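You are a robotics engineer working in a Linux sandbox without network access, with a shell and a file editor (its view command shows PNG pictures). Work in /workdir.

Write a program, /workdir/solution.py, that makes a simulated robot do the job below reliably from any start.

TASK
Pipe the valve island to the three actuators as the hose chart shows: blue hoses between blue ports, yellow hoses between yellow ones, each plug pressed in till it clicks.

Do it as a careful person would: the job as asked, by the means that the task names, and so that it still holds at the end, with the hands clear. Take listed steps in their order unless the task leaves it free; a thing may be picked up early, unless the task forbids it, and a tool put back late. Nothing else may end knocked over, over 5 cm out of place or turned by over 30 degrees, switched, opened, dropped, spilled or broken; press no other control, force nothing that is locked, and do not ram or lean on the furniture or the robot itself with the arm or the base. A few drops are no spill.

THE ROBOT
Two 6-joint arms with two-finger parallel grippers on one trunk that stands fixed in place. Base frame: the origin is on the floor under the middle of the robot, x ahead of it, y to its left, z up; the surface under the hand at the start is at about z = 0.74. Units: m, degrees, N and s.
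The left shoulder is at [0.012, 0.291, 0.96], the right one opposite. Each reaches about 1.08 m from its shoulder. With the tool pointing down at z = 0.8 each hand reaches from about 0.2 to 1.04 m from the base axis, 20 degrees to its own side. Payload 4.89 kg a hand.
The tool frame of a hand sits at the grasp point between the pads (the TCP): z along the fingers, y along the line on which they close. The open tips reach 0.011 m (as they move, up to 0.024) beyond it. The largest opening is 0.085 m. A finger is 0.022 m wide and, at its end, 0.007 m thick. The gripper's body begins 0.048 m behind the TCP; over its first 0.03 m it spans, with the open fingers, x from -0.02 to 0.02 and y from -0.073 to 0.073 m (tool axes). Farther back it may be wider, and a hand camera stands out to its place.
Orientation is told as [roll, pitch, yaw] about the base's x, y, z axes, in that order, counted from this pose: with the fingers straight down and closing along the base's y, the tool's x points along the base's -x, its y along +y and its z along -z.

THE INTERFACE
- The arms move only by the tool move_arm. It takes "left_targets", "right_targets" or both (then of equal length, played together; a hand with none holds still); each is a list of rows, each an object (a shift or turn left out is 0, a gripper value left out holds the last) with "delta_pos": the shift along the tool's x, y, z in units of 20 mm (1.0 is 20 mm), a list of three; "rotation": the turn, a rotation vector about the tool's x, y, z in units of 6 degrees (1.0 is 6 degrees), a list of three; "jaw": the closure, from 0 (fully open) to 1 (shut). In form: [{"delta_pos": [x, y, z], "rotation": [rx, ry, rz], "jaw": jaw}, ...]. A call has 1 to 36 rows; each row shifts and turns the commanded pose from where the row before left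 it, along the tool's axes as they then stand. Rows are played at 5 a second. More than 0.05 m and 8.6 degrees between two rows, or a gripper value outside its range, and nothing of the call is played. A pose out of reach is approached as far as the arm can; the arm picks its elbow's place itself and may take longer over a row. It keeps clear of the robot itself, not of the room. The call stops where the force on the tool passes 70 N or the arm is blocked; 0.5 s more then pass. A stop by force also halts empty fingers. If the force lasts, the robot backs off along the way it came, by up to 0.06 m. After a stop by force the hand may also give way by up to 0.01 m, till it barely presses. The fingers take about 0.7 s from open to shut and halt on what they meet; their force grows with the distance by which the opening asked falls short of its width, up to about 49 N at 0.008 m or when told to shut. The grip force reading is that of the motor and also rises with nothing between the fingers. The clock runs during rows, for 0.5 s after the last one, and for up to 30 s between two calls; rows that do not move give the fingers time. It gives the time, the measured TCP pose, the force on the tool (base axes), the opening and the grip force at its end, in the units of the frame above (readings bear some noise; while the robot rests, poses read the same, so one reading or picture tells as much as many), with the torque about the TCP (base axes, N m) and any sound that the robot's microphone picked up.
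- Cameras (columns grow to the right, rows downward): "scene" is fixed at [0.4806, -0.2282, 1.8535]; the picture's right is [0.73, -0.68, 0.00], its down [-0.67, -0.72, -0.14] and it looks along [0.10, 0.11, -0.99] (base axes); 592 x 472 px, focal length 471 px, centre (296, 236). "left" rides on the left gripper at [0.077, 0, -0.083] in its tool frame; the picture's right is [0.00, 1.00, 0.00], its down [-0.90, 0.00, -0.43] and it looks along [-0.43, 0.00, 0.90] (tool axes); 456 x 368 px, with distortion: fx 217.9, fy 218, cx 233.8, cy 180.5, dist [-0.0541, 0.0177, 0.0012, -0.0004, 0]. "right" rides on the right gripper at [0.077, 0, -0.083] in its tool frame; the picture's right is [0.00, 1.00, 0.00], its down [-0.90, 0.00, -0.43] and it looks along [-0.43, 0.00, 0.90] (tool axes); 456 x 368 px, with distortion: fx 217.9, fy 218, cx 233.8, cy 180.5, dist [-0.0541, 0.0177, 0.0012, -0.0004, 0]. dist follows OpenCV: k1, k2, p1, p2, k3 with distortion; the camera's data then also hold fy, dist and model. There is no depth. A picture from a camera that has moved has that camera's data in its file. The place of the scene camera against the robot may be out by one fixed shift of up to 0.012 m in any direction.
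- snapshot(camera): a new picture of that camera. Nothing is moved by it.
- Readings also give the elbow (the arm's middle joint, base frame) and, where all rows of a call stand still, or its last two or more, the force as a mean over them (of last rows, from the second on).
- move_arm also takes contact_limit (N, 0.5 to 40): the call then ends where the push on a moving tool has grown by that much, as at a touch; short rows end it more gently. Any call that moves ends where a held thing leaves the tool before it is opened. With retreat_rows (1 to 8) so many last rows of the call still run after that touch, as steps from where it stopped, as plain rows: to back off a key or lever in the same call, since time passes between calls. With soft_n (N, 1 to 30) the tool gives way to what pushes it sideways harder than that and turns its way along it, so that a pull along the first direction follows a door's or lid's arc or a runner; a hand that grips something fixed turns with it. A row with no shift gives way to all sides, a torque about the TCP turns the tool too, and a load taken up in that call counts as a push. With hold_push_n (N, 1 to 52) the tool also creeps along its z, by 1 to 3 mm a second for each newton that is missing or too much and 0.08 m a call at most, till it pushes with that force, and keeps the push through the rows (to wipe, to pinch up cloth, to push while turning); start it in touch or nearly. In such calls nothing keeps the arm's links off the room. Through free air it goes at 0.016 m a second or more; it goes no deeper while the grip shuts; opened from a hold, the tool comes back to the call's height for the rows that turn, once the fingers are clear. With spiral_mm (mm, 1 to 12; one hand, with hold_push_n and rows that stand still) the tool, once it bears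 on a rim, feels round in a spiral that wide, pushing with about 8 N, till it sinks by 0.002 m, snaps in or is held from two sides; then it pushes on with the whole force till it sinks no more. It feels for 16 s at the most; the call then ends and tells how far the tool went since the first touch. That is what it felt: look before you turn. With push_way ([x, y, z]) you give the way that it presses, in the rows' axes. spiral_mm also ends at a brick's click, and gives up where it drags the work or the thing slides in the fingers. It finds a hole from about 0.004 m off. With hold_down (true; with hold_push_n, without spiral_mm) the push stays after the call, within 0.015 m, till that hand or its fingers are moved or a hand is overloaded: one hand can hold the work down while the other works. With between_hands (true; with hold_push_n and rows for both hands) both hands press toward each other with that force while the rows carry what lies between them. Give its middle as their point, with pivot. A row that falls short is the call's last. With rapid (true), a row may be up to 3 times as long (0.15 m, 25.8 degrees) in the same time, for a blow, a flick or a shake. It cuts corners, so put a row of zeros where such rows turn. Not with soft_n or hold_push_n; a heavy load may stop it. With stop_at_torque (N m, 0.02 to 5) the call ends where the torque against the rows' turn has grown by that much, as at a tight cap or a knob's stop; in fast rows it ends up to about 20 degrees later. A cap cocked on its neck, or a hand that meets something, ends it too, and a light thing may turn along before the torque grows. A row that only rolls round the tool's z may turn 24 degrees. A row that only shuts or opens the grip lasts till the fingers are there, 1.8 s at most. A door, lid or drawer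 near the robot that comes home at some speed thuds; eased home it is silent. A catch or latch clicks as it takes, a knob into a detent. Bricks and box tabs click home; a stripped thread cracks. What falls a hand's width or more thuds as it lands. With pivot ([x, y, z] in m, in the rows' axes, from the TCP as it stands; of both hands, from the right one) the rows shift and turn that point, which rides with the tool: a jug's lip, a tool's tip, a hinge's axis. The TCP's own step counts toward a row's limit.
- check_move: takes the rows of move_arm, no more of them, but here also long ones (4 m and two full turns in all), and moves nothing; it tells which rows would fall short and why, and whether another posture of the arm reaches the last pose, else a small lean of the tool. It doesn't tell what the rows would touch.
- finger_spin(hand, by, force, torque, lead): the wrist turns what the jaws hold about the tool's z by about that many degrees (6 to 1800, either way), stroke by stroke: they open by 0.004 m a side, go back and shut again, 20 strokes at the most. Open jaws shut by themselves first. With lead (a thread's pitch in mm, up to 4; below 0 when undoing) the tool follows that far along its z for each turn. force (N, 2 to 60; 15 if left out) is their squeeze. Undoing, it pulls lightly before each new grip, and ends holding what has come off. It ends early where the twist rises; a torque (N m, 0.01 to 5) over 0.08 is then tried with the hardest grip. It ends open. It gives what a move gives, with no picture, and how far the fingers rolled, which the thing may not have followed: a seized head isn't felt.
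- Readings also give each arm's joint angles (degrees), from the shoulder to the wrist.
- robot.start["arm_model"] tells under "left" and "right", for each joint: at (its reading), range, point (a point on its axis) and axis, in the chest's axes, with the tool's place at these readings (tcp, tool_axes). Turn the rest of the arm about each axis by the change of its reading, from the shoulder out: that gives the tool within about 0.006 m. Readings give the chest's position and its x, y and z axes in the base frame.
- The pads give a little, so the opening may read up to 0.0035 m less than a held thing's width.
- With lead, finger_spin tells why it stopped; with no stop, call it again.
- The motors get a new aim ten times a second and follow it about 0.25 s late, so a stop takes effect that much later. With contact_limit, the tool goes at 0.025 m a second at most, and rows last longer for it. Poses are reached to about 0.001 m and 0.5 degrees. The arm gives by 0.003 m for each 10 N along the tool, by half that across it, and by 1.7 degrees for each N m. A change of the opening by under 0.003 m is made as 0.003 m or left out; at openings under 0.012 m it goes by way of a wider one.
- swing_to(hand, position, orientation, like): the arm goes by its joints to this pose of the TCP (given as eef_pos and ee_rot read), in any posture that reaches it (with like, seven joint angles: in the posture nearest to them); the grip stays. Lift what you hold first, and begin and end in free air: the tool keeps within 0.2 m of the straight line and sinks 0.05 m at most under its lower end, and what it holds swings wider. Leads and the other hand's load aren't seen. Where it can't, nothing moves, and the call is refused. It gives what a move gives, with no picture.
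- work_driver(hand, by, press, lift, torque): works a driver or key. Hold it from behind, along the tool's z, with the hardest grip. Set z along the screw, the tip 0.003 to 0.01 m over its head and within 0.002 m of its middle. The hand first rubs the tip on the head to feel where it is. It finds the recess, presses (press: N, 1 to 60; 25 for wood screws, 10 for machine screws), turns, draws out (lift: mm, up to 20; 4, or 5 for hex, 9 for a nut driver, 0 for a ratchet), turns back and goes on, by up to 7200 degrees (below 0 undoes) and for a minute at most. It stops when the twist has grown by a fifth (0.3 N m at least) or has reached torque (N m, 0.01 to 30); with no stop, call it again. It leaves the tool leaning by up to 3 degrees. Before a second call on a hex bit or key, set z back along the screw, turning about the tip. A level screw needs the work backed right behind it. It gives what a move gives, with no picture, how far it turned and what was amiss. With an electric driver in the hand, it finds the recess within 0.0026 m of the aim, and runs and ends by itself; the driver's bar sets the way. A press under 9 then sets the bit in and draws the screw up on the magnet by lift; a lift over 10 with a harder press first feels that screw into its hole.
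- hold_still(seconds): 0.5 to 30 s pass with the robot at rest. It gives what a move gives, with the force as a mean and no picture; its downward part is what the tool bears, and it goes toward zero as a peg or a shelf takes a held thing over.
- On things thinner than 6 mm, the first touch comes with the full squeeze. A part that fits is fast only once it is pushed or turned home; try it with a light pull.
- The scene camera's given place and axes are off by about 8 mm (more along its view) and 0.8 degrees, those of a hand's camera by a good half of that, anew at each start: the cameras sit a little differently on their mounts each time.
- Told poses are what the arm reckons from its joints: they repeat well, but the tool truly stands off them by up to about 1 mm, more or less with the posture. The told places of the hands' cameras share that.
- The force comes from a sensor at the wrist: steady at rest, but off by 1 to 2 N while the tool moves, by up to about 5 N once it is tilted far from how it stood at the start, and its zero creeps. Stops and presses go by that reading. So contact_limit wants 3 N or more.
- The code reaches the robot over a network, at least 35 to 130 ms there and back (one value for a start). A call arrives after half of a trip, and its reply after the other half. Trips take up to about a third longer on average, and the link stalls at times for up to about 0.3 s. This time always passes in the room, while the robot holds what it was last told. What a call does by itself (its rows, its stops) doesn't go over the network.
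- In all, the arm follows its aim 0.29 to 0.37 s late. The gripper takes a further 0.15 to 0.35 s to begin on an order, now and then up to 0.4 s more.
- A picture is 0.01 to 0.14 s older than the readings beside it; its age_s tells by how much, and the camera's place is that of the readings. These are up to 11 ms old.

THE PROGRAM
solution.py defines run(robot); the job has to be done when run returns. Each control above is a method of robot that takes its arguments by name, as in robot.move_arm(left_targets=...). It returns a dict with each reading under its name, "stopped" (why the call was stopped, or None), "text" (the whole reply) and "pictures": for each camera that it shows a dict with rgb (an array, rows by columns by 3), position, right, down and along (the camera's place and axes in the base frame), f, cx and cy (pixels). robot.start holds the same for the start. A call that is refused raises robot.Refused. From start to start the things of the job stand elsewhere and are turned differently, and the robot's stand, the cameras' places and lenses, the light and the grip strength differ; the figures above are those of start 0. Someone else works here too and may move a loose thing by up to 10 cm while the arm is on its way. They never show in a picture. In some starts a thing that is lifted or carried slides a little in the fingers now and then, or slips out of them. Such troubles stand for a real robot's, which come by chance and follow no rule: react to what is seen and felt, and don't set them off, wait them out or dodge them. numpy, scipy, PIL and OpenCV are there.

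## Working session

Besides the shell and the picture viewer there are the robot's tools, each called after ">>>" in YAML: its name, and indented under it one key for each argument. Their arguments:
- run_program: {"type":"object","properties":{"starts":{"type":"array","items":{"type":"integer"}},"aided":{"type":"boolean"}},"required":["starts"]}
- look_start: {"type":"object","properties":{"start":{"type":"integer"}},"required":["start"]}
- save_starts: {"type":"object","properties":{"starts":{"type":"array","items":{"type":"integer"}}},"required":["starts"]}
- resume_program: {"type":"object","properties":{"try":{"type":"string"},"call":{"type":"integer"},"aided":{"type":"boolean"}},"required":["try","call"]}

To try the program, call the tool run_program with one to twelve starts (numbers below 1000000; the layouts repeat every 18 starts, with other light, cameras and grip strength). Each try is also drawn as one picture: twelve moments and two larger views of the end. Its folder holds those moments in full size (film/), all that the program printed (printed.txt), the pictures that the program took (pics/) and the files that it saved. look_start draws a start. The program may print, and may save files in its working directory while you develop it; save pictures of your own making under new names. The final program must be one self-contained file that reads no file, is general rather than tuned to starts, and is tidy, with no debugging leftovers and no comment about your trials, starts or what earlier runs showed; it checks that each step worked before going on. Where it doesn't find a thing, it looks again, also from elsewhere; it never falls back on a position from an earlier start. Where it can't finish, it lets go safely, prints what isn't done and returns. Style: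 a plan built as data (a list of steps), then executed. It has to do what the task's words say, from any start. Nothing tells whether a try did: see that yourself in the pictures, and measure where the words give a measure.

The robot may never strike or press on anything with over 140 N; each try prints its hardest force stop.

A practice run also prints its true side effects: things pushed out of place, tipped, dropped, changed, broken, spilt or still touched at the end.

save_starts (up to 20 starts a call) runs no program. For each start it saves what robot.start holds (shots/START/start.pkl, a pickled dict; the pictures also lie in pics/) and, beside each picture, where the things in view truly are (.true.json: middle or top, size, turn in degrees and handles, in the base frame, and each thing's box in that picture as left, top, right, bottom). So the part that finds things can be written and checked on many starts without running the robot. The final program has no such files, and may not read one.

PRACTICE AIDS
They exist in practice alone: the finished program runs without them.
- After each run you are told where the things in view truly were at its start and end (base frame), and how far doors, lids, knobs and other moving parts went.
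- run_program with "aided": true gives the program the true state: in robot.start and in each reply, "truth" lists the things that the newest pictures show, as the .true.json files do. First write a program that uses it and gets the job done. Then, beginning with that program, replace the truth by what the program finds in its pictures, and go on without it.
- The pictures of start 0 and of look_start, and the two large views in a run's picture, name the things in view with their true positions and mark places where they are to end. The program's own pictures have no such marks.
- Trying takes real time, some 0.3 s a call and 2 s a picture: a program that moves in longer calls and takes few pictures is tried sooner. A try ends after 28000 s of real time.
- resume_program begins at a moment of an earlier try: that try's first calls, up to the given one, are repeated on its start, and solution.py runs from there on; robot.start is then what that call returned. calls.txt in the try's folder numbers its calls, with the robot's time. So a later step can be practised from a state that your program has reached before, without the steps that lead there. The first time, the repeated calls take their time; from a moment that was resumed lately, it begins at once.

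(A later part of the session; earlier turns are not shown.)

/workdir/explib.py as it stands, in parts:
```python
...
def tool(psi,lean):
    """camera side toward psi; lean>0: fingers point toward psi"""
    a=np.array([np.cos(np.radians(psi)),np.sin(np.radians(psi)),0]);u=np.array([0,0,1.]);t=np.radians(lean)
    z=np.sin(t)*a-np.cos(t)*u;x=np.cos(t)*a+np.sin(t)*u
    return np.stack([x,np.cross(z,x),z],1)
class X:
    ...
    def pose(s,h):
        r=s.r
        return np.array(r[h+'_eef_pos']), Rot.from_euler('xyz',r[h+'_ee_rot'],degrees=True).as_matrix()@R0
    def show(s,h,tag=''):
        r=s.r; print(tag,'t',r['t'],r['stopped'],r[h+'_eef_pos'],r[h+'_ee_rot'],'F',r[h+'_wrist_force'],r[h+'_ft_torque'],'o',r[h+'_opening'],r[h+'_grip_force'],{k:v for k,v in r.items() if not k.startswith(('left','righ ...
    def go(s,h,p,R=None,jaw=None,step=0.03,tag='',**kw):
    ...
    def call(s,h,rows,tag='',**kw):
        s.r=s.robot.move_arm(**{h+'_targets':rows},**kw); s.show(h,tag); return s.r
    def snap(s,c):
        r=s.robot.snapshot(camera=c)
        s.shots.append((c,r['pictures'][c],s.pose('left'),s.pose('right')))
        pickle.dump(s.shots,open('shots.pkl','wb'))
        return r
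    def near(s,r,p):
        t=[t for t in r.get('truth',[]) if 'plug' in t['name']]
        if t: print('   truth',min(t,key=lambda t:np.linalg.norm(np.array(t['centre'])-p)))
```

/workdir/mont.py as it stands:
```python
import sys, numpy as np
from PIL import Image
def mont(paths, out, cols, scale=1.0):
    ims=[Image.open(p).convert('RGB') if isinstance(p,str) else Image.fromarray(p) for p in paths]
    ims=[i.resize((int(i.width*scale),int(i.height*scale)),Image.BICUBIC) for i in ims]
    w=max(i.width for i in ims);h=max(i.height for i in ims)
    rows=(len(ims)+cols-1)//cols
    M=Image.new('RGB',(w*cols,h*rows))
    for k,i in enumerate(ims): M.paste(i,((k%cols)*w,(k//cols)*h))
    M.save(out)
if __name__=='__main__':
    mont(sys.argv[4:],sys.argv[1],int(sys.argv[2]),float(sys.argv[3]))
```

>>> resume_program:
  try: "003_start0"
  call: 16
  aided: true

```text
start 0: the program ran to its end; ended at 98 s after 60 calls; force stops 0; side effects: ai hose yellow0 b is still touched; picture: runs/004_start0/film.png
truly, at the start (base frame, m): blue air hose middle [0.522, 0.093, 0.744]; blue hose plug middle [0.518, -0.095, 0.747], turned -180.0 degrees; blue hose plug middle [0.517, 0.281, 0.747], turned 0.0 degrees; blue air hose middle [0.564, 0.089, 0.744]; blue hose plug middle [0.562, -0.099, 0.747], turned -179.0 degrees; blue hose plug middle [0.557, 0.277, 0.747], turned 1.0 degrees; blue air hose middle [0.657, 0.063, 0.744]; blue hose plug middle [0.639, -0.124, 0.747], turned 176.0 degrees; blue hose plug middle [0.665, 0.251, 0.747], turned -4.0 degrees; yellow air hose middle [0.511, -0.395, 0.744]; yellow hose plug middle [0.507, -0.207, 0.747], turned 0.0 degrees; yellow hose plug middle [0.505, -0.583, 0.747], turned 180.0 degrees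; yellow air hose middle [0.563, -0.422, 0.744]; yellow hose plug middle [0.555, -0.235, 0.747], turned 1.0 degrees; yellow hose plug middle [0.562, -0.611, 0.747], turned -179.0 degrees; yellow air hose middle [0.63, -0.397, 0.744]
truly, at the end (base frame, m): blue air hose middle [0.522, 0.093, 0.744]; blue hose plug middle [0.518, -0.095, 0.747], turned -180.0 degrees; blue hose plug middle [0.517, 0.281, 0.747], turned 0.0 degrees; blue air hose middle [0.564, 0.089, 0.744]; blue hose plug middle [0.562, -0.099, 0.747], turned -179.0 degrees; blue hose plug middle [0.557, 0.277, 0.747], turned 1.0 degrees; blue air hose middle [0.657, 0.063, 0.744]; blue hose plug middle [0.639, -0.124, 0.747], turned 176.0 degrees; blue hose plug middle [0.665, 0.251, 0.747], turned -4.0 degrees; yellow air hose middle [0.59, -0.186, 0.865]; yellow hose plug middle [0.482, -0.131, 0.753], turned -164.0 degrees; yellow hose plug middle [0.685, -0.242, 0.818], turned 165.0 degrees; yellow air hose middle [0.563, -0.422, 0.744]; yellow hose plug middle [0.555, -0.235, 0.747], turned 1.0 degrees; yellow hose plug middle [0.562, -0.611, 0.747], turned -179.0 degrees; yellow air hose middle [0.63, -0.397, 0.744]
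 None [0.6717, -0.2549, 0.8361] [0.0, -40.4, 44.7] F [-1.0, 1.1, 5.9] [0.01, -0.15, 0.0] o 0.0158 48.5 {}
 t 73.2 None [0.6716, -0.255, 0.8361] [0.0, -40.6, 44.7] F [-1.7, 1.3, 9.9] [0.09, -0.19, 0.02] o 0.0158 48.4 {}
   truth {'name': 'yellow hose plug', 'centre': [0.685, -0.241, 0.818], 'size': [0.014, 0.016, 0.044], 'yaw': 165.0, 'tilt': 1, 'foot_top_z': [0.796, 0.84]}
 t 74.2 None [0.6718, -0.2547, 0.8439] [-0.1, -39.6, 45.3] F [-0.7, 0.3, -0.1] [-0.04, -0.14, -0.03] o 0.0158 49.2 {}
 t 75.7 None [0.6719, -0.2546, 0.8431] [-0.1, -39.6, 45.3] F [-1.1, 0.3, -0.1] [-0.05, -0.15, -0.03] o 0.0158 48.4 {}
 t 77.2 None [0.672, -0.2545, 0.8408] [-0.1, -39.6, 45.3] F [-0.8, 0.1, 0.2] [-0.05, -0.12, 0.0] o 0.0158 48.6 {}
 t 78.7 None [0.6718, -0.2547, 0.8397] [-0.1, -39.6, 45.3] F [-0.4, 0.6, 0.0] [-0.08, -0.09, -0.02] o 0.0158 48.8 {}
 t 80.2 None [0.6717, -0.2546, 0.8376] [-0.1, -39.6, 45.3] F [-0.8, 0.2, 0.3] [-0.06, -0.1, 0.0] o 0.0158 49.0 {}
 t 81.7 None [0.6719, -0.2544, 0.8366] [-0.1, -39.6, 45.3] F [-0.8, 0.3, 0.2] [-0.07, -0.09, 0.0] o 0.0158 48.9 {}
 t 83.2 None [0.6718, -0.2545, 0.8361] [-0.1, -39.8, 45.3] F [-0.8, 0.7, 3.3] [-0.05, -0.11, 0.01] o 0.0158 48.3 {}
 t 84.8 None [0.6717, -0.2545, 0.8361] [-0.1, -39.9, 45.3] F [-1.2, 1.0, 5.0] [0.02, -0.16, 0.01] o 0.0158 49.2 {}
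 t 86.3 None [0.6716, -0.2547, 0.8359] [-0.1, -40.1, 45.4] F [-2.1, 1.1, 9.7] [0.1, -0.14, 0.04] o 0.0158 48.1 {}
 t 87.8 None [0.6715, -0.2548, 0.8359] [-0.1, -40.2, 45.4] F [-2.4, 1.6, 11.9] [0.1, -0.15, 0.03] o 0.0158 49.0 {}
 t 89.3 None [0.6714, -0.2549, 0.8358] [-0.2, -40.4, 45.5] F [-3.5, 1.8, 15.9] [0.17, -0.21, 0.03] o 0.0158 48.8 {}
 t 90.8 None [0.6714, -0.2549, 0.8358] [-0.2, -40.5, 45.6] F [-3.4, 1.9, 18.5] [0.19, -0.17, 0.05] o 0.0158 48.8 {}
 t 92.3 None [0.6713, -0.255, 0.8357] [-0.3, -40.7, 45.6] F [-3.9, 2.3, 22.7] [0.22, -0.21, 0.05] o 0.0158 49.3 {}
 t 93.8 None [0.6713, -0.2551, 0.8357] [-0.3, -40.8, 45.7] F [-4.2, 2.0, 25.0] [0.29, -0.23, 0.07] o 0.0158 48.7 {}
 t 95.3 None [0.6714, -0.2552, 0.8357] [-0.1, -40.9, 45.3] F [-4.4, 2.5, 29.4] [0.31, -0.28, 0.07] o 0.0158 48.5 {}
 t 96.8 None [0.6714, -0.2552, 0.8356] [-0.1, -41.0, 45.3] F [-4.7, 2.4, 31.2] [0.37, -0.28, 0.08] o 0.0158 48.5 {}
 t 98.3 None [0.6715, -0.2552, 0.8355] [-0.2, -41.1, 45.4] F [-5.3, 2.5, 33.5] [0.36, -0.33, 0.06] o 0.0158 48.5 {}
   truth {'name': 'yellow hose plug', 'centre': [0.685, -0.242, 0.818], 'size': [0.014, 0.016, 0.044], 'yaw': 165.0, 'tilt': 1, 'foot_top_z': [0.796, 0.84]}
```

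```bash
cd /workdir; sed -e 's/ None//' -e "s/'name': 'yellow hose plug', //" -e "s/'size': \[0.014, 0.016, 0.044\], //" -e 's/ o 0.0158.*//' runs/004_start0/printed.txt | head -42; python3 - <<'E'
import pickle
from mont import mont
sh=pickle.load(open('runs/004_start0/shots.pkl','rb'))
mont([s[1]['rgb'][130:260,170:300][::-1,::-1].copy() for s in sh[:5]],'v/a.png',5,3.0)
E
```

```text
OFFSET [0.006, 0]
 t 24.7 [0.6769, -0.2548, 0.8443] [-0.3, -39.7, 45.1] F [-1.0, 0.0, 0.2] [-0.04, -0.12, -0.01]
 t 25.6 [0.6773, -0.2545, 0.8404] [0.3, -40.0, 44.8] F [-0.8, 0.7, 0.2] [-0.1, -0.11, -0.02]
 t 27.1 [0.6773, -0.2544, 0.8394] [0.2, -40.1, 44.8] F [-0.5, 0.3, 0.2] [-0.08, -0.07, 0.0]
 t 28.6 [0.6774, -0.2544, 0.8373] [0.2, -40.1, 44.8] F [-0.7, 0.6, 0.5] [-0.11, -0.09, -0.03]
 t 30.1 [0.6771, -0.2542, 0.8364] [0.2, -40.1, 44.8] F [-0.6, 0.4, 0.5] [-0.09, -0.08, -0.02]
 t 31.6 [0.677, -0.2543, 0.8362] [0.2, -40.3, 44.8] F [-0.7, 1.0, 3.4] [-0.08, -0.15, -0.04]
 t 33.1 [0.6769, -0.2544, 0.8361] [0.1, -40.5, 44.9] F [-1.9, 1.3, 8.1] [-0.03, -0.2, -0.06]
 t 34.6 [0.6768, -0.2544, 0.8361] [0.1, -40.7, 45.0] F [-2.0, 1.2, 10.3] [0.05, -0.23, -0.04]
   truth {'centre': [0.69, -0.241, 0.818], 'yaw': 165.0, 'tilt': 1, 'foot_top_z': [0.796, 0.84]}
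 t 35.6 [0.6768, -0.2545, 0.8432] [0.2, -39.3, 44.9] F [-1.0, 0.4, -0.1] [-0.07, -0.16, -0.04]
OFFSET [0.003, 0]
 t 36.5 [0.674, -0.2546, 0.8451] [0.1, -39.8, 45.0] F [-0.4, 0.8, -0.2] [-0.09, -0.11, -0.04]
 t 37.4 [0.674, -0.2548, 0.8401] [0.1, -40.3, 44.9] F [-0.5, 0.4, 0.4] [-0.08, -0.09, 0.0]
 t 38.9 [0.6741, -0.2547, 0.839] [0.1, -40.3, 45.0] F [-0.7, 0.4, 0.5] [-0.1, -0.08, -0.01]
 t 40.4 [0.6742, -0.2548, 0.8372] [0.1, -40.3, 45.0] F [-0.4, 0.5, 0.4] [-0.12, -0.05, 0.02]
 t 41.9 [0.674, -0.2547, 0.8358] [0.1, -40.3, 45.0] F [-0.5, 0.5, 0.7] [-0.12, -0.05, -0.01]
 t 43.4 [0.6744, -0.2554, 0.835] [-0.2, -40.4, 45.0] F [1.0, -1.2, 2.3] [-0.21, -0.18, -0.09]
 t 44.9 [0.6744, -0.2554, 0.834] [-0.2, -40.5, 45.1] F [1.8, -1.5, 3.5] [-0.11, -0.22, -0.06]
 t 46.4 [0.6744, -0.2555, 0.8335] [-0.3, -40.6, 45.1] F [1.5, -1.4, 6.1] [-0.07, -0.24, -0.04]
 t 47.9 [0.6745, -0.2557, 0.8329] [-0.3, -40.8, 45.2] F [1.1, -0.9, 8.1] [-0.07, -0.24, -0.07]
 t 49.4 [0.6745, -0.2557, 0.8328] [-0.3, -40.8, 45.2] F [0.9, -0.8, 9.1] [-0.05, -0.26, -0.06]
   truth {'centre': [0.688, -0.242, 0.815], 'yaw': 165.0, 'tilt': 1, 'foot_top_z': [0.793, 0.837]}
 t 50.5 [0.6736, -0.2541, 0.8406] [0.2, -39.4, 44.8] F [-0.9, 0.1, 0.1] [-0.04, -0.13, -0.01]
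OFFSET [0, 0.002]
 t 51.4 [0.6715, -0.2539, 0.8441] [0.2, -39.9, 44.9] F [-0.7, 0.0, -0.2] [-0.01, -0.14, 0.0]
 t 52.3 [0.6705, -0.2517, 0.841] [0.2, -39.9, 44.9] F [-0.7, 0.3, 0.3] [-0.08, -0.11, -0.01]
 t 53.8 [0.6704, -0.2518, 0.8391] [0.2, -39.9, 44.9] F [-0.8, 0.5, 0.1] [-0.08, -0.12, -0.01]
 t 55.3 [0.6706, -0.252, 0.838] [0.2, -39.9, 44.9] F [-0.5, 0.2, 0.1] [-0.04, -0.08, 0.03]
 t 56.8 [0.6703, -0.2519, 0.8361] [0.2, -39.9, 44.9] F [-0.5, 0.2, 0.1] [-0.05, -0.1, 0.02]
 t 58.3 [0.6702, -0.252, 0.836] [0.2, -40.1, 44.9] F [-0.7, 0.5, 3.1] [-0.02, -0.14, 0.02]
 t 59.8 [0.6701, -0.2521, 0.836] [0.1, -40.3, 45.0] F [-1.3, 0.8, 7.6] [0.04, -0.14, 0.03]
 t 61.3 [0.6701, -0.2521, 0.8359] [0.1, -40.4, 45.0] F [-1.6, 0.9, 9.8] [0.1, -0.17, 0.04]
   truth {'centre': [0.684, -0.239, 0.818], 'yaw': 165.0, 'tilt': 0, 'foot_top_z': [0.796, 0.84]}
 t 62.3 [0.6704, -0.252, 0.8442] [-0.5, -39.8, 45.4] F [-0.9, 0.1, -0.4] [0.01, -0.16, -0.01]
OFFSET [0.001, 0]
 t 63.2 [0.6719, -0.255, 0.8437] [0.1, -39.8, 45.0] F [-1.0, 0.8, 0.4] [-0.14, -0.1, -0.07]
 t 64.2 [0.6726, -0.2539, 0.8404] [0.1, -40.2, 44.6] F [-0.4, 0.8, 0.1] [-0.12, -0.07, -0.01]
 t 65.7 [0.6723, -0.2539, 0.8393] [0.1, -40.1, 44.6] F [-0.5, 0.6, 0.3] [-0.11, -0.06, -0.02]
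 t 67.2 [0.6719, -0.2547, 0.8381] [0.1, -40.1, 44.6] F [-0.5, 0.5, 0.5] [-0.1, -0.06, -0.02]
 t 68.7 [0.6718, -0.2548, 0.8363] [0.1, -40.1, 44.6] F [-0.8, 0.5, 0.2] [-0.08, -0.11, -0.02]
 t 70.2 [0.6718, -0.2548, 0.8362] [0.0, -40.3, 44.6] F [-0.6, 0.9, 3.1] [-0.02, -0.15, -0.01]
```

View /workdir/v/a.png

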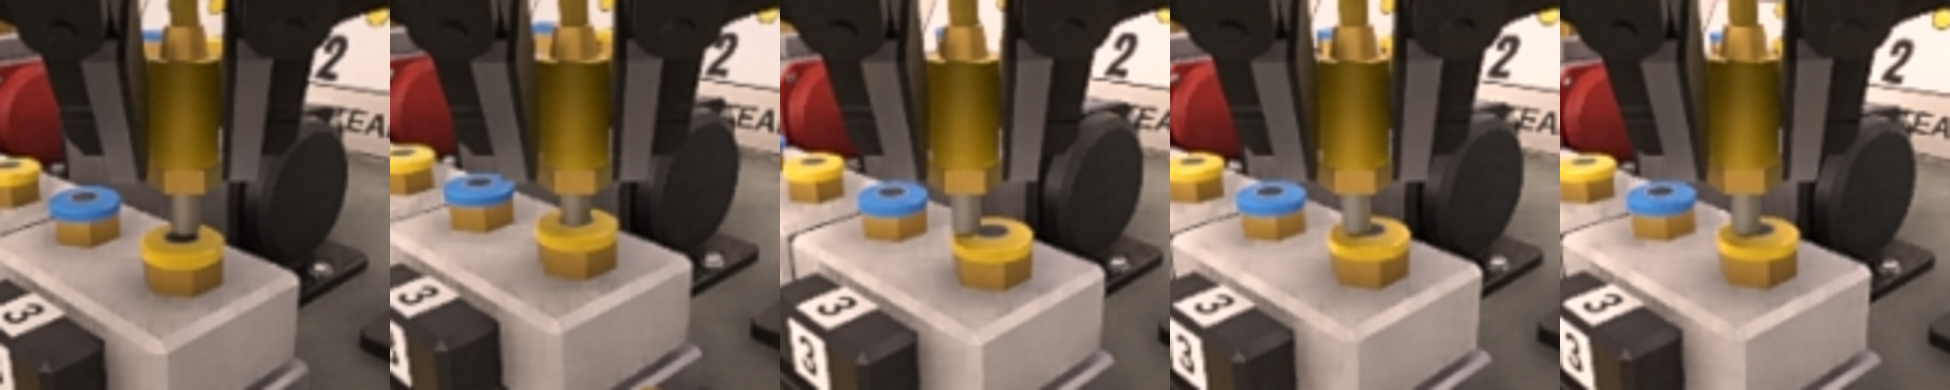

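```bash
cd /workdir; cat > e3.py <<'E'
def run(robot):
    x=X(robot); h='right'
    R=tool(-135,-40)
    tipt=R.T@np.array([0.0185*0.7071,0.0185*0.7071,-0.0405])
    port=np.array([0.6885,-0.2432,0.796])
    dn=R.T@np.array([0,0,-1.])
    for d,ang in (([0.000,0],0),([-0.003,0.002],0),([0.001,0],8),([0.0,0.001],-8)):
        print('OFFSET',d,ang)
        R=tool(-135,-40+ang)
        p=port-R@tipt+[d[0],d[1],0.003]
        x.go(h,p+[0,0,0.004],R); x.go(h,p,R)
        r=x.go(h,p-[0,0,0.008],R,step=0.001,contact_limit=4)
        r=x.call(h,[{}]*5,hold_push_n=35,spiral_mm=5,push_way=list(dn))
        r=x.call(h,[{}]*3)
        x.near(x.snap(h),x.pose(h)[0])
        for i in range(14):
            r=x.call(h,[{'delta_pos':list(-dn*0.003/0.02)},{},{}])
            if x.pose(h)[0][2]>p[2]: break
E
sed -i "s/print(tag,'t',r\['t'\],r\['stopped'\],/print(tag,'t',r['t'],/; s/r\[h+'_ft_torque'\],'o'/'o'/" explib.py
cat explib.py e3.py > solution.py
```

```text
(no output)
```

>>> resume_program:
  try: "003_start0"
  call: 16
  aided: true

```text
start 0: the program ran to its end; ended at 115 s after 46 calls; force stops 0; side effects: ai hose yellow0 b is still touched; picture: runs/005_start0/film.png
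truly, at the start (base frame, m): blue air hose middle [0.522, 0.093, 0.744]; blue hose plug middle [0.518, -0.095, 0.747], turned -180.0 degrees; blue hose plug middle [0.517, 0.281, 0.747], turned 0.0 degrees; blue air hose middle [0.564, 0.089, 0.744]; blue hose plug middle [0.562, -0.099, 0.747], turned -179.0 degrees; blue hose plug middle [0.557, 0.277, 0.747], turned 1.0 degrees; blue air hose middle [0.657, 0.063, 0.744]; blue hose plug middle [0.639, -0.124, 0.747], turned 176.0 degrees; blue hose plug middle [0.665, 0.251, 0.747], turned -4.0 degrees; yellow air hose middle [0.511, -0.395, 0.744]; yellow hose plug middle [0.507, -0.207, 0.747], turned 0.0 degrees; yellow hose plug middle [0.505, -0.583, 0.747], turned 180.0 degrees; yellow air hose middle [0.563, -0.422, 0.744]; yellow hose plug middle [0.555, -0.235, 0.747], turned 1.0 degrees; yellow hose plug middle [0.562, -0.611, 0.747], turned -179.0 degrees; yellow air hose middle [0.63, -0.397, 0.744]
truly, at the end (base frame, m): blue air hose middle [0.522, 0.093, 0.744]; blue hose plug middle [0.518, -0.095, 0.747], turned -180.0 degrees; blue hose plug middle [0.517, 0.281, 0.747], turned 0.0 degrees; blue air hose middle [0.564, 0.089, 0.744]; blue hose plug middle [0.562, -0.099, 0.747], turned -179.0 degrees; blue hose plug middle [0.557, 0.277, 0.747], turned 1.0 degrees; blue air hose middle [0.657, 0.063, 0.744]; blue hose plug middle [0.639, -0.124, 0.747], turned 176.0 degrees; blue hose plug middle [0.665, 0.251, 0.747], turned -4.0 degrees; yellow air hose middle [0.614, -0.158, 0.854]; yellow hose plug middle [0.488, -0.098, 0.752], turned 142.0 degrees; yellow hose plug middle [0.684, -0.253, 0.824], turned 168.0 degrees; yellow air hose middle [0.563, -0.422, 0.744]; yellow hose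 plug middle [0.555, -0.235, 0.747], turned 1.0 degrees; yellow hose plug middle [0.562, -0.611, 0.747], turned -179.0 degrees; yellow air hose middle [0.63, -0.397, 0.744]
ouch': [0.0002, -0.0064, -0.0101], 'stopped in row 5 (right hand)': 'it sank and bears again, or is held from two sides; the commanded pose is now the measured one'}
 t 87.9 [0.6809, -0.2588, 0.8264] [-1.5, -33.9, 46.0] F [-0.8, 0.5, 0.4] o 0.0158 48.7 {}
   truth {'name': 'yellow hose plug', 'centre': [0.691, -0.249, 0.808], 'size': [0.014, 0.016, 0.044], 'yaw': 165.0, 'tilt': 30, 'foot_top_z': [0.784, 0.832]}
 t 89.3 [0.6805, -0.2583, 0.8294] [-1.5, -33.9, 46.0] F [-0.6, 0.2, 0.1] o 0.0158 49.4 {}
 t 90.6 [0.6808, -0.2578, 0.8321] [-1.5, -33.9, 46.0] F [-0.7, 0.3, -0.1] o 0.0158 49.0 {}
 t 91.9 [0.681, -0.2576, 0.8351] [-1.5, -33.9, 46.0] F [-0.4, 0.3, -0.2] o 0.0158 48.8 {}
 t 93.2 [0.6807, -0.2575, 0.8381] [-1.5, -33.9, 46.0] F [-0.8, 0.1, -0.4] o 0.0158 48.8 {}
 t 94.5 [0.6816, -0.2569, 0.8409] [-1.5, -33.9, 46.0] F [-0.4, 0.1, -0.5] o 0.0158 48.6 {}
 t 95.8 [0.6814, -0.257, 0.8439] [-1.5, -33.9, 46.0] F [-0.7, 0.2, -0.4] o 0.0158 48.9 {}
OFFSET [0.0, 0.001] -8
 t 97.1 [0.6714, -0.2588, 0.8408] [0.2, -47.9, 44.8] F [-0.9, 0.3, 0.6] o 0.0158 48.2 {}
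 t 98.0 [0.6719, -0.259, 0.8364] [0.2, -47.9, 44.7] F [-1.0, 0.8, 0.5] o 0.0158 49.0 {}
 t 100.1 [0.672, -0.2599, 0.832] [0.0, -48.6, 45.4] F [-0.8, 0.7, 0.8] o 0.0158 48.4 {'stopped in row 8 (right hand)': "the force on the tool changed by as much as was asked; the commanded pose now lies on the row's line, as far along as the tool got"}
 t 105.7 [0.6735, -0.2639, 0.821] [-1.3, -50.1, 46.3] F [-2.4, 1.3, 4.1] o 0.0158 48.8 {'the right tool went since the first touch': [0.0012, -0.0042, -0.0111], 'stopped in row 5 (right hand)': 'it sank and bears again, or is held from two sides; the commanded pose is now the measured one'}
 t 107.0 [0.6735, -0.2639, 0.821] [-1.4, -50.0, 46.2] F [-0.8, 0.7, 1.1] o 0.0158 48.8 {}
   truth {'name': 'yellow hose plug', 'centre': [0.686, -0.251, 0.808], 'size': [0.014, 0.016, 0.044], 'yaw': 168.0, 'tilt': 18, 'foot_top_z': [0.784, 0.832]}
 t 108.4 [0.6736, -0.2638, 0.8231] [-1.4, -50.0, 46.2] F [-1.1, 0.6, 0.1] o 0.0158 48.8 {}
 t 109.7 [0.6726, -0.2647, 0.826] [-1.4, -50.0, 46.2] F [-1.0, 0.4, -0.1] o 0.0158 48.5 {}
 t 111.0 [0.6728, -0.2646, 0.8288] [-1.4, -49.9, 46.2] F [-1.0, 0.6, -0.4] o 0.0158 49.1 {}
 t 112.3 [0.6722, -0.2653, 0.8317] [-1.4, -49.9, 46.2] F [-0.6, 0.2, 0.0] o 0.0158 49.3 {}
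 t 113.6 [0.6721, -0.2654, 0.8348] [-1.4, -50.0, 46.2] F [-1.2, 1.0, 0.1] o 0.0158 49.1 {}
 t 114.9 [0.6708, -0.2656, 0.8378] [-1.4, -49.9, 46.2] F [-1.0, 0.7, -0.1] o 0.0158 49.1 {}
```

```bash
cd /workdir; sed -e "s/'name': 'yellow hose plug', //" -e "s/'size': \[0.014, 0.016, 0.044\], //" -e 's/ o 0.0158 4....//' -e 's/the force on the tool changed.*//' runs/005_start0/printed.txt | head -50
```

```text
OFFSET [0.0, 0] 0
 t 24.7 [0.6751, -0.2557, 0.8435] [-0.3, -39.7, 45.1] F [-0.7, 0.1, 0.4]{}
 t 25.6 [0.6752, -0.2571, 0.839] [0.4, -40.1, 44.7] F [-0.8, 0.7, 0.1]{}
 t 27.8 [0.6752, -0.256, 0.834] [0.6, -40.2, 44.8] F [-1.1, 1.1, 0.2]{'stopped in row 8 (right hand)': "
 t 45.1 [0.6756, -0.2515, 0.8316] [-2.8, -41.3, 44.7] F [6.4, -5.1, 5.9]{'the right tool went since the first touch': [0.0005, 0.004, -0.0021]}
 t 46.4 [0.6756, -0.2515, 0.8317] [-2.8, -41.2, 44.9] F [5.9, -4.8, 7.8]{}
   truth {'centre': [0.689, -0.24, 0.815], 'yaw': 163.0, 'tilt': 8, 'foot_top_z': [0.792, 0.838]}
 t 47.8 [0.6758, -0.2514, 0.8318] [-2.7, -40.8, 45.0] F [7.7, -5.4, -0.9]{}
 t 49.1 [0.6754, -0.2514, 0.8323] [-2.6, -40.6, 44.9] F [8.2, -5.7, -5.2]{}
 t 50.4 [0.6725, -0.2491, 0.8371] [-1.4, -40.6, 44.4] F [-0.5, 0.3, -0.1]{}
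 t 51.7 [0.6724, -0.2491, 0.8402] [-1.4, -40.6, 44.4] F [-0.6, 0.6, -0.2]{}
OFFSET [-0.003, 0.002] 0
 t 52.6 [0.672, -0.254, 0.8441] [0.0, -40.0, 45.1] F [-0.8, 0.6, 0.1]{}
 t 53.5 [0.6726, -0.2549, 0.839] [0.0, -40.0, 45.1] F [-1.0, 0.7, 0.4]{}
 t 55.5 [0.6721, -0.2542, 0.8357] [-0.1, -40.0, 44.7] F [-0.4, 0.3, 0.7]{'stopped in row 7 (right hand)': "
 t 64.8 [0.6664, -0.2551, 0.8247] [0.4, -41.7, 45.4] F [-1.5, 0.0, 2.7]{'the right tool went since the first touch': [-0.0056, -0.001, -0.011], 'stopped in row 5 (right hand)': 'it sank and bears again, or is held from two sides; the commanded pose is now the measured one'}
 t 66.1 [0.6663, -0.2552, 0.8247] [0.4, -41.8, 45.4] F [-0.7, 0.2, 0.8]{}
   truth {'centre': [0.678, -0.243, 0.808], 'yaw': 167.0, 'tilt': 13, 'foot_top_z': [0.784, 0.832]}
 t 67.5 [0.6662, -0.2553, 0.8275] [0.4, -41.7, 45.4] F [-0.7, 0.3, -0.2]{}
 t 68.8 [0.6661, -0.2554, 0.8305] [0.4, -41.8, 45.4] F [-0.5, 0.2, 0.0]{}
 t 70.1 [0.6662, -0.2551, 0.8334] [0.4, -41.8, 45.4] F [-1.0, 0.3, -0.1]{}
 t 71.4 [0.6662, -0.2555, 0.8363] [0.4, -41.7, 45.4] F [-0.9, 0.6, -0.5]{}
 t 72.7 [0.6661, -0.2552, 0.8395] [0.4, -41.7, 45.4] F [-0.6, 0.4, -0.3]{}
 t 74.0 [0.6662, -0.2553, 0.8422] [0.4, -41.8, 45.4] F [-1.0, 0.7, -0.7]{}
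OFFSET [0.001, 0] 8
 t 75.1 [0.681, -0.2532, 0.8455] [0.1, -31.9, 44.7] F [-1.1, 0.1, 0.0]{}
 t 76.0 [0.6796, -0.2516, 0.8416] [0.1, -32.0, 44.8] F [-0.3, 0.2, -0.3]{}
 t 78.3 [0.6804, -0.2524, 0.8368] [-0.5, -32.0, 45.6] F [-1.0, 0.2, 0.8]{'stopped in row 8 (right hand)': "
 t 86.6 [0.6805, -0.2586, 0.8264] [-1.4, -33.8, 46.0] F [-1.4, 0.3, 1.7]{'the right tool went since the first touch': [0.0002, -0.0064, -0.0101], 'stopped in row 5 (right hand)': 'it sank and bears again, or is held from two sides; the commanded pose is now the measured one'}
 t 87.9 [0.6809, -0.2588, 0.8264] [-1.5, -33.9, 46.0] F [-0.8, 0.5, 0.4]{}
   truth {'centre': [0.691, -0.249, 0.808], 'yaw': 165.0, 'tilt': 30, 'foot_top_z': [0.784, 0.832]}
 t 89.3 [0.6805, -0.2583, 0.8294] [-1.5, -33.9, 46.0] F [-0.6, 0.2, 0.1]{}
 t 90.6 [0.6808, -0.2578, 0.8321] [-1.5, -33.9, 46.0] F [-0.7, 0.3, -0.1]{}
 t 91.9 [0.681, -0.2576, 0.8351] [-1.5, -33.9, 46.0] F [-0.4, 0.3, -0.2]{}
 t 93.2 [0.6807, -0.2575, 0.8381] [-1.5, -33.9, 46.0] F [-0.8, 0.1, -0.4]{}
 t 94.5 [0.6816, -0.2569, 0.8409] [-1.5, -33.9, 46.0] F [-0.4, 0.1, -0.5]{}
 t 95.8 [0.6814, -0.257, 0.8439] [-1.5, -33.9, 46.0] F [-0.7, 0.2, -0.4]{}
OFFSET [0.0, 0.001] -8
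 t 97.1 [0.6714, -0.2588, 0.8408] [0.2, -47.9, 44.8] F [-0.9, 0.3, 0.6]{}
 t 98.0 [0.6719, -0.259, 0.8364] [0.2, -47.9, 44.7] F [-1.0, 0.8, 0.5]{}
 t 100.1 [0.672, -0.2599, 0.832] [0.0, -48.6, 45.4] F [-0.8, 0.7, 0.8]{'stopped in row 8 (right hand)': "
 t 105.7 [0.6735, -0.2639, 0.821] [-1.3, -50.1, 46.3] F [-2.4, 1.3, 4.1]{'the right tool went since the first touch': [0.0012, -0.0042, -0.0111], 'stopped in row 5 (right hand)': 'it sank and bears again, or is held from two sides; the commanded pose is now the measured one'}
 t 107.0 [0.6735, -0.2639, 0.821] [-1.4, -50.0, 46.2] F [-0.8, 0.7, 1.1]{}
   truth {'centre': [0.686, -0.251, 0.808], 'yaw': 168.0, 'tilt': 18, 'foot_top_z': [0.784, 0.832]}
 t 108.4 [0.6736, -0.2638, 0.8231] [-1.4, -50.0, 46.2] F [-1.1, 0.6, 0.1]{}
 t 109.7 [0.6726, -0.2647, 0.826] [-1.4, -50.0, 46.2] F [-1.0, 0.4, -0.1]{}
 t 111.0 [0.6728, -0.2646, 0.8288] [-1.4, -49.9, 46.2] F [-1.0, 0.6, -0.4]{}
 t 112.3 [0.6722, -0.2653, 0.8317] [-1.4, -49.9, 46.2] F [-0.6, 0.2, 0.0]{}
 t 113.6 [0.6721, -0.2654, 0.8348] [-1.4, -50.0, 46.2] F [-1.2, 1.0, 0.1]{}
 t 114.9 [0.6708, -0.2656, 0.8378] [-1.4, -49.9, 46.2] F [-1.0, 0.7, -0.1]{}
```

```bash
cd /workdir
cat > e4.py <<'E'
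def run(robot):
    x=X(robot); h='right'
    R=tool(-135,-40)
    tipt=R.T@np.array([0.0185*0.7071,0.0185*0.7071,-0.0405])
    port=np.array([0.6885,-0.2432,0.796])
    dn=R.T@np.array([0,0,-1.])
    p=port-R@tipt+[0,0,0.002]
    x.go(h,p+[0,0,0.004],R); x.go(h,p,R); x.go(h,p,R)
    x.snap(h)
    for i in range(22):
        r=x.call(h,[{'delta_pos':list(dn*0.0015/0.02)},{},{}])
        if r[h+'_wrist_force'][2]>42: break
        if 'click' in r['text']: print(r['text'][-300:]); x.near(x.snap(h),x.pose(h)[0])
    x.near(x.snap(h),x.pose(h)[0])
    for i in range(12):
        r=x.call(h,[{'delta_pos':list(-dn*0.003/0.02)},{},{}])
        if x.pose(h)[0][2]>p[2]: break
    x.near(x.snap(h),x.pose(h)[0])
E
cat explib.py e4.py > solution.py
```

```text
(no output)
```

>>> resume_program:
  try: "003_start0"
  call: 16
  aided: true

```text
start 0: the program ran to its end; ended at 68 s after 38 calls; force stops 0; side effects: ai hose yellow0 b is still touched; picture: runs/006_start0/film.png
truly, at the start (base frame, m): blue air hose middle [0.522, 0.093, 0.744]; blue hose plug middle [0.518, -0.095, 0.747], turned -180.0 degrees; blue hose plug middle [0.517, 0.281, 0.747], turned 0.0 degrees; blue air hose middle [0.564, 0.089, 0.744]; blue hose plug middle [0.562, -0.099, 0.747], turned -179.0 degrees; blue hose plug middle [0.557, 0.277, 0.747], turned 1.0 degrees; blue air hose middle [0.657, 0.063, 0.744]; blue hose plug middle [0.639, -0.124, 0.747], turned 176.0 degrees; blue hose plug middle [0.665, 0.251, 0.747], turned -4.0 degrees; yellow air hose middle [0.511, -0.395, 0.744]; yellow hose plug middle [0.507, -0.207, 0.747], turned 0.0 degrees; yellow hose plug middle [0.505, -0.583, 0.747], turned 180.0 degrees; yellow air hose middle [0.563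, -0.422, 0.744]; yellow hose plug middle [0.555, -0.235, 0.747], turned 1.0 degrees; yellow hose plug middle [0.562, -0.611, 0.747], turned -179.0 degrees; yellow air hose middle [0.63, -0.397, 0.744]
truly, at the end (base frame, m): blue air hose middle [0.522, 0.093, 0.744]; blue hose plug middle [0.518, -0.095, 0.747], turned -180.0 degrees; blue hose plug middle [0.517, 0.281, 0.747], turned 0.0 degrees; blue air hose middle [0.564, 0.089, 0.744]; blue hose plug middle [0.562, -0.099, 0.747], turned -179.0 degrees; blue hose plug middle [0.557, 0.277, 0.747], turned 1.0 degrees; blue air hose middle [0.657, 0.063, 0.744]; blue hose plug middle [0.639, -0.124, 0.747], turned 176.0 degrees; blue hose plug middle [0.665, 0.251, 0.747], turned -4.0 degrees; yellow air hose middle [0.592, -0.188, 0.866]; yellow hose plug middle [0.483, -0.132, 0.753], turned -165.0 degrees; yellow hose plug middle [0.688, -0.243, 0.823], turned 165.0 degrees; yellow air hose middle [0.563, -0.422, 0.744]; yellow hose plug middle [0.555, -0.235, 0.747], turned 1.0 degrees; yellow hose plug middle [0.562, -0.611, 0.747], turned -179.0 degrees; yellow air hose middle [0.63, -0.397, 0.744]
0.0158 48.5 {}
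 t 38.3 [0.6747, -0.2557, 0.8304] [-0.3, -40.7, 45.3] F [-0.2, 4.5, 11.1] o 0.0158 49.0 {}
 t 39.6 [0.6749, -0.2558, 0.83] [0.0, -40.6, 45.3] F [-3.9, 3.8, 14.1] o 0.0158 48.9 {}
 t 40.9 [0.6746, -0.2558, 0.8299] [-0.3, -40.9, 45.4] F [-1.2, 4.4, 16.3] o 0.0158 48.7 {}
 t 42.2 [0.6745, -0.2561, 0.8299] [-0.1, -41.0, 45.4] F [-2.9, 5.9, 18.4] o 0.0158 48.5 {}
 t 43.6 [0.6744, -0.256, 0.8295] [-0.4, -41.0, 45.5] F [-3.9, 3.0, 22.5] o 0.0158 48.3 {}
 t 44.9 [0.6744, -0.2561, 0.8294] [-0.2, -41.2, 45.5] F [-3.9, 6.2, 25.3] o 0.0158 48.8 {}
 t 46.2 [0.6744, -0.2563, 0.8293] [-0.2, -41.4, 45.6] F [-4.0, 6.1, 27.5] o 0.0158 48.4 {}
 t 47.5 [0.6744, -0.2563, 0.8292] [-0.3, -41.5, 45.7] F [-4.6, 6.4, 32.0] o 0.0158 48.9 {}
 t 48.8 [0.6743, -0.2563, 0.8291] [-0.6, -41.7, 45.8] F [-2.9, 5.2, 33.9] o 0.0158 48.8 {}
 t 50.1 [0.6745, -0.2565, 0.8289] [-0.5, -41.9, 45.8] F [-4.8, 6.5, 38.3] o 0.0158 48.8 {}
 t 51.4 [0.6744, -0.2565, 0.8288] [-0.7, -42.1, 45.9] F [-4.2, 5.5, 39.8] o 0.0158 48.9 {}
 t 52.7 [0.6745, -0.2562, 0.827] [-0.8, -42.1, 46.0] F [-4.1, 5.1, 39.8] o 0.0158 48.2 {}
 t 54.0 [0.6745, -0.2562, 0.8269] [-0.8, -42.2, 46.0] F [-4.2, 5.4, 42.2] o 0.0158 48.5 {}
   truth {'name': 'yellow hose plug', 'centre': [0.688, -0.242, 0.81], 'size': [0.014, 0.016, 0.044], 'yaw': 165.0, 'tilt': 1, 'foot_top_z': [0.788, 0.832]}
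 t 55.4 [0.6745, -0.2562, 0.8269] [-0.7, -42.0, 45.9] F [-3.2, 4.8, 35.7] o 0.0158 49.2 {}
 t 56.7 [0.6746, -0.2561, 0.827] [-0.6, -41.7, 45.8] F [-2.2, 4.7, 29.4] o 0.0158 48.7 {}
 t 58.0 [0.6747, -0.256, 0.8271] [-0.5, -41.4, 45.6] F [-1.3, 4.6, 23.2] o 0.0158 48.7 {}
 t 59.3 [0.6747, -0.256, 0.8271] [-0.4, -41.1, 45.5] F [-0.9, 4.6, 18.9] o 0.0158 48.4 {}
 t 60.6 [0.6748, -0.2559, 0.8272] [-0.3, -40.8, 45.4] F [0.0, 4.4, 12.4] o 0.0158 48.6 {}
 t 61.9 [0.6749, -0.2558, 0.8274] [-0.3, -40.4, 45.3] F [1.1, 4.0, 5.9] o 0.0158 49.1 {}
 t 63.1 [0.6749, -0.2557, 0.8275] [-0.2, -40.1, 45.1] F [2.2, 3.2, -0.8] o 0.0158 48.6 {}
 t 64.5 [0.6748, -0.2556, 0.8277] [-0.1, -39.8, 45.0] F [4.9, 4.8, -8.0] o 0.0158 48.9 {}
 t 65.8 [0.6746, -0.2557, 0.8315] [-0.1, -39.7, 45.1] F [1.1, 2.4, -7.0] o 0.0158 48.4 {}
 t 67.1 [0.6743, -0.2569, 0.8377] [-0.2, -39.8, 45.1] F [-0.6, 0.2, -0.4] o 0.0158 48.9 {}
 t 68.4 [0.6745, -0.2567, 0.8408] [-0.2, -39.8, 45.1] F [-0.6, 0.2, -0.3] o 0.0158 48.4 {}
   truth {'name': 'yellow hose plug', 'centre': [0.688, -0.243, 0.823], 'size': [0.014, 0.016, 0.044], 'yaw': 165.0, 'tilt': 1, 'foot_top_z': [0.801, 0.845]}
```

```bash
cd /workdir; sed -e "s/'name': 'yellow hose plug', //" -e "s/'size': \[0.014, 0.016, 0.044\], //" -e 's/ o 0.0158 4....//' -e 's/the force on the tool changed.*//' runs/006_start0/printed.txt | head -24
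```

```text
 t 24.7 [0.6754, -0.2564, 0.8423] [-0.3, -39.7, 45.1] F [-0.9, 0.1, 0.2]{}
 t 25.6 [0.6754, -0.2563, 0.8379] [0.4, -40.1, 44.7] F [-0.8, 0.3, 0.2]{}
 t 26.5 [0.6752, -0.2559, 0.8392] [-0.3, -39.7, 45.2] F [-0.6, 0.6, 0.2]{}
 t 27.9 [0.6754, -0.2558, 0.838] [-0.2, -39.8, 45.1] F [-0.5, 0.4, 0.2]{}
 t 29.2 [0.6753, -0.2559, 0.8361] [-0.2, -39.8, 45.1] F [-0.7, 0.2, 0.2]{}
 t 30.5 [0.6751, -0.2552, 0.835] [-0.1, -39.9, 45.1] F [-1.6, 1.9, 1.3]{}
 t 31.8 [0.675, -0.2557, 0.8343] [-0.2, -40.2, 45.2] F [0.3, 3.3, 3.5]{}
 t 33.1 [0.6749, -0.2557, 0.8339] [-0.2, -40.3, 45.2] F [0.3, 3.4, 4.9]{}
 t 34.4 [0.6747, -0.2557, 0.8335] [-0.2, -40.4, 45.3] F [-0.2, 3.6, 6.6]{}
 t 35.7 [0.6746, -0.2558, 0.833] [-0.2, -40.5, 45.3] F [-0.1, 3.7, 9.3]{}
 t 37.0 [0.6746, -0.2559, 0.8324] [-0.3, -40.7, 45.3] F [-0.3, 4.4, 11.5]{}
 t 38.3 [0.6747, -0.2557, 0.8304] [-0.3, -40.7, 45.3] F [-0.2, 4.5, 11.1]{}
 t 39.6 [0.6749, -0.2558, 0.83] [0.0, -40.6, 45.3] F [-3.9, 3.8, 14.1]{}
 t 40.9 [0.6746, -0.2558, 0.8299] [-0.3, -40.9, 45.4] F [-1.2, 4.4, 16.3]{}
 t 42.2 [0.6745, -0.2561, 0.8299] [-0.1, -41.0, 45.4] F [-2.9, 5.9, 18.4]{}
 t 43.6 [0.6744, -0.256, 0.8295] [-0.4, -41.0, 45.5] F [-3.9, 3.0, 22.5]{}
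 t 44.9 [0.6744, -0.2561, 0.8294] [-0.2, -41.2, 45.5] F [-3.9, 6.2, 25.3]{}
 t 46.2 [0.6744, -0.2563, 0.8293] [-0.2, -41.4, 45.6] F [-4.0, 6.1, 27.5]{}
 t 47.5 [0.6744, -0.2563, 0.8292] [-0.3, -41.5, 45.7] F [-4.6, 6.4, 32.0]{}
 t 48.8 [0.6743, -0.2563, 0.8291] [-0.6, -41.7, 45.8] F [-2.9, 5.2, 33.9]{}
 t 50.1 [0.6745, -0.2565, 0.8289] [-0.5, -41.9, 45.8] F [-4.8, 6.5, 38.3]{}
 t 51.4 [0.6744, -0.2565, 0.8288] [-0.7, -42.1, 45.9] F [-4.2, 5.5, 39.8]{}
 t 52.7 [0.6745, -0.2562, 0.827] [-0.8, -42.1, 46.0] F [-4.1, 5.1, 39.8]{}
 t 54.0 [0.6745, -0.2562, 0.8269] [-0.8, -42.2, 46.0] F [-4.2, 5.4, 42.2]{}
```

```bash
cd /workdir; cat > e4.py <<'E'
def run(robot):
    x=X(robot); h='right'
    R=tool(-135,-40)
    tipt=R.T@np.array([0.0185*0.7071,0.0185*0.7071,-0.0405])
    port=np.array([0.6878,-0.2420,0.796])
    dn=R.T@np.array([0,0,-1.])
    p=port-R@tipt+[0,0,0.002]
    x.go(h,p+[0,0,0.004],R); x.go(h,p,R); r=x.go(h,p,R)
    x.snap(h)
    F0=np.array([-0.6,0.3,0.2]);F=F0*0
    for i in range(26):
        d=np.array([F[0]*0.00015,F[1]*0.00015,-0.0015])
        r=x.call(h,[{'delta_pos':list(R.T@d/0.02)},{},{},{}])
        F=np.array(r[h+'_wrist_force'])-F0
        if 'click' in r['text']: print(r['text'][-300:]); x.near(x.snap(h),x.pose(h)[0])
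        if F[2]>55: break
    x.near(x.snap(h),x.pose(h)[0])
E
cat explib.py e4.py > solution.py
```

```text
(no output)
```

>>> resume_program:
  try: "003_start0"
  call: 16
  aided: true

```text
start 0: the program ran to its end; ended at 66 s after 31 calls; force stops 0; side effects: ai hose yellow0 b is still touched; picture: runs/007_start0/film.png
truly, at the start (base frame, m): blue air hose middle [0.522, 0.093, 0.744]; blue hose plug middle [0.518, -0.095, 0.747], turned -180.0 degrees; blue hose plug middle [0.517, 0.281, 0.747], turned 0.0 degrees; blue air hose middle [0.564, 0.089, 0.744]; blue hose plug middle [0.562, -0.099, 0.747], turned -179.0 degrees; blue hose plug middle [0.557, 0.277, 0.747], turned 1.0 degrees; blue air hose middle [0.657, 0.063, 0.744]; blue hose plug middle [0.639, -0.124, 0.747], turned 176.0 degrees; blue hose plug middle [0.665, 0.251, 0.747], turned -4.0 degrees; yellow air hose middle [0.511, -0.395, 0.744]; yellow hose plug middle [0.507, -0.207, 0.747], turned 0.0 degrees; yellow hose plug middle [0.505, -0.583, 0.747], turned 180.0 degrees; yellow air hose middle [0.563, -0.422, 0.744]; yellow hose plug middle [0.555, -0.235, 0.747], turned 1.0 degrees; yellow hose plug middle [0.562, -0.611, 0.747], turned -179.0 degrees; yellow air hose middle [0.63, -0.397, 0.744]
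truly, at the end (base frame, m): blue air hose middle [0.522, 0.093, 0.744]; blue hose plug middle [0.518, -0.095, 0.747], turned -180.0 degrees; blue hose plug middle [0.517, 0.281, 0.747], turned 0.0 degrees; blue air hose middle [0.564, 0.089, 0.744]; blue hose plug middle [0.562, -0.099, 0.747], turned -179.0 degrees; blue hose plug middle [0.557, 0.277, 0.747], turned 1.0 degrees; blue air hose middle [0.657, 0.063, 0.744]; blue hose plug middle [0.639, -0.124, 0.747], turned 176.0 degrees; blue hose plug middle [0.665, 0.251, 0.747], turned -4.0 degrees; yellow air hose middle [0.595, -0.186, 0.86]; yellow hose plug middle [0.483, -0.131, 0.753], turned -166.0 degrees; yellow hose plug middle [0.688, -0.242, 0.806], turned 166.0 degrees; yellow air hose middle [0.563, -0.422, 0.744]; yellow hose plug middle [0.555, -0.235, 0.747], turned 1.0 degrees; yellow hose plug middle [0.562, -0.611, 0.747], turned -179.0 degrees; yellow air hose middle [0.63, -0.397, 0.744]
2, -39.8, 45.1] F [-1.0, 0.4, 0.1] o 0.0158 49.0 {}
 t 29.6 [0.6748, -0.2542, 0.8357] [-0.2, -39.8, 45.1] F [-1.0, 0.5, 0.2] o 0.0158 48.4 {}
 t 31.1 [0.6751, -0.2547, 0.8346] [-0.3, -39.9, 45.2] F [0.2, -1.2, 2.4] o 0.0158 48.4 {}
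 t 32.6 [0.6748, -0.2547, 0.8341] [-0.5, -40.0, 45.3] F [1.5, -1.5, 4.4] o 0.0158 48.6 {}
 t 34.1 [0.6748, -0.255, 0.8336] [-0.3, -40.1, 45.2] F [0.0, -0.1, 6.6] o 0.0158 49.0 {}
 t 35.6 [0.6748, -0.2551, 0.8331] [-0.3, -40.2, 45.3] F [-0.6, 0.4, 9.0] o 0.0158 49.0 {}
 t 37.1 [0.6748, -0.2552, 0.8326] [-0.3, -40.4, 45.3] F [-1.0, 0.7, 11.3] o 0.0158 48.8 {}
 t 38.6 [0.6749, -0.2551, 0.8302] [-0.3, -40.3, 45.3] F [-0.4, 0.9, 10.7] o 0.0158 48.3 {}
 t 40.1 [0.6749, -0.2552, 0.8302] [-0.3, -40.5, 45.3] F [-1.1, 0.9, 12.8] o 0.0158 48.4 {}
 t 41.6 [0.6749, -0.2552, 0.8299] [-0.4, -40.5, 45.3] F [-3.7, -0.8, 17.1] o 0.0158 48.6 {}
 t 43.1 [0.6745, -0.2554, 0.8295] [-0.4, -40.7, 45.4] F [-2.2, 0.7, 18.7] o 0.0158 48.9 {}
 t 44.6 [0.6743, -0.2554, 0.8293] [-0.7, -40.9, 45.5] F [-0.4, -0.5, 21.7] o 0.0158 49.0 {}
 t 46.1 [0.6744, -0.2555, 0.8288] [-0.5, -41.0, 45.5] F [-2.0, 0.9, 23.2] o 0.0158 49.4 {}
 t 47.6 [0.6742, -0.2555, 0.8287] [-0.8, -41.2, 45.6] F [-0.9, -0.3, 25.9] o 0.0158 48.7 {}
 t 49.1 [0.6742, -0.2554, 0.8277] [-0.8, -41.3, 45.7] F [-1.1, -0.3, 28.5] o 0.0158 48.9 {}
 t 50.6 [0.6742, -0.2555, 0.8277] [-0.9, -41.5, 45.7] F [-2.0, -0.4, 32.1] o 0.0158 49.2 {}
 t 52.1 [0.6741, -0.2555, 0.8276] [-0.9, -41.6, 45.8] F [-2.1, -0.1, 33.9] o 0.0158 48.6 {}
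 t 53.6 [0.6741, -0.2556, 0.8275] [-0.9, -41.7, 45.8] F [-2.4, -0.2, 35.9] o 0.0158 49.1 {}
 t 55.2 [0.6741, -0.2556, 0.8272] [-1.0, -41.9, 45.9] F [-2.8, -0.1, 40.1] o 0.0158 48.6 {}
 t 56.7 [0.6743, -0.2559, 0.8271] [-1.1, -42.2, 46.0] F [-0.8, 2.2, 42.4] o 0.0158 49.8 {}
 t 58.2 [0.6743, -0.2556, 0.8225] [-0.8, -41.9, 45.8] F [-1.5, 0.4, 36.8] o 0.0158 49.0 {'heard': 'snap'}
 t 59.6 [0.6743, -0.2556, 0.8225] [-0.9, -41.9, 45.8] F [2.0, 0.5, 38.5] o 0.0158 49.0 {}
 t 61.2 [0.6743, -0.2556, 0.8224] [-1.0, -42.1, 45.9] F [-3.2, 0.0, 43.4] o 0.0158 49.2 {}
 t 62.7 [0.6743, -0.2556, 0.8223] [-1.1, -42.4, 46.0] F [-1.3, 2.6, 45.3] o 0.0158 49.0 {}
 t 64.2 [0.6742, -0.2556, 0.822] [-1.3, -42.5, 46.1] F [0.2, 0.9, 47.1] o 0.0158 48.4 {}
 t 65.7 [0.6744, -0.2556, 0.8191] [-1.2, -42.4, 46.0] F [-1.4, -1.1, 45.9] o 0.0158 48.6 {}
   truth {'name': 'yellow hose plug', 'centre': [0.688, -0.242, 0.806], 'size': [0.014, 0.016, 0.044], 'yaw': 166.0, 'tilt': 0, 'foot_top_z': [0.784, 0.828]}
```

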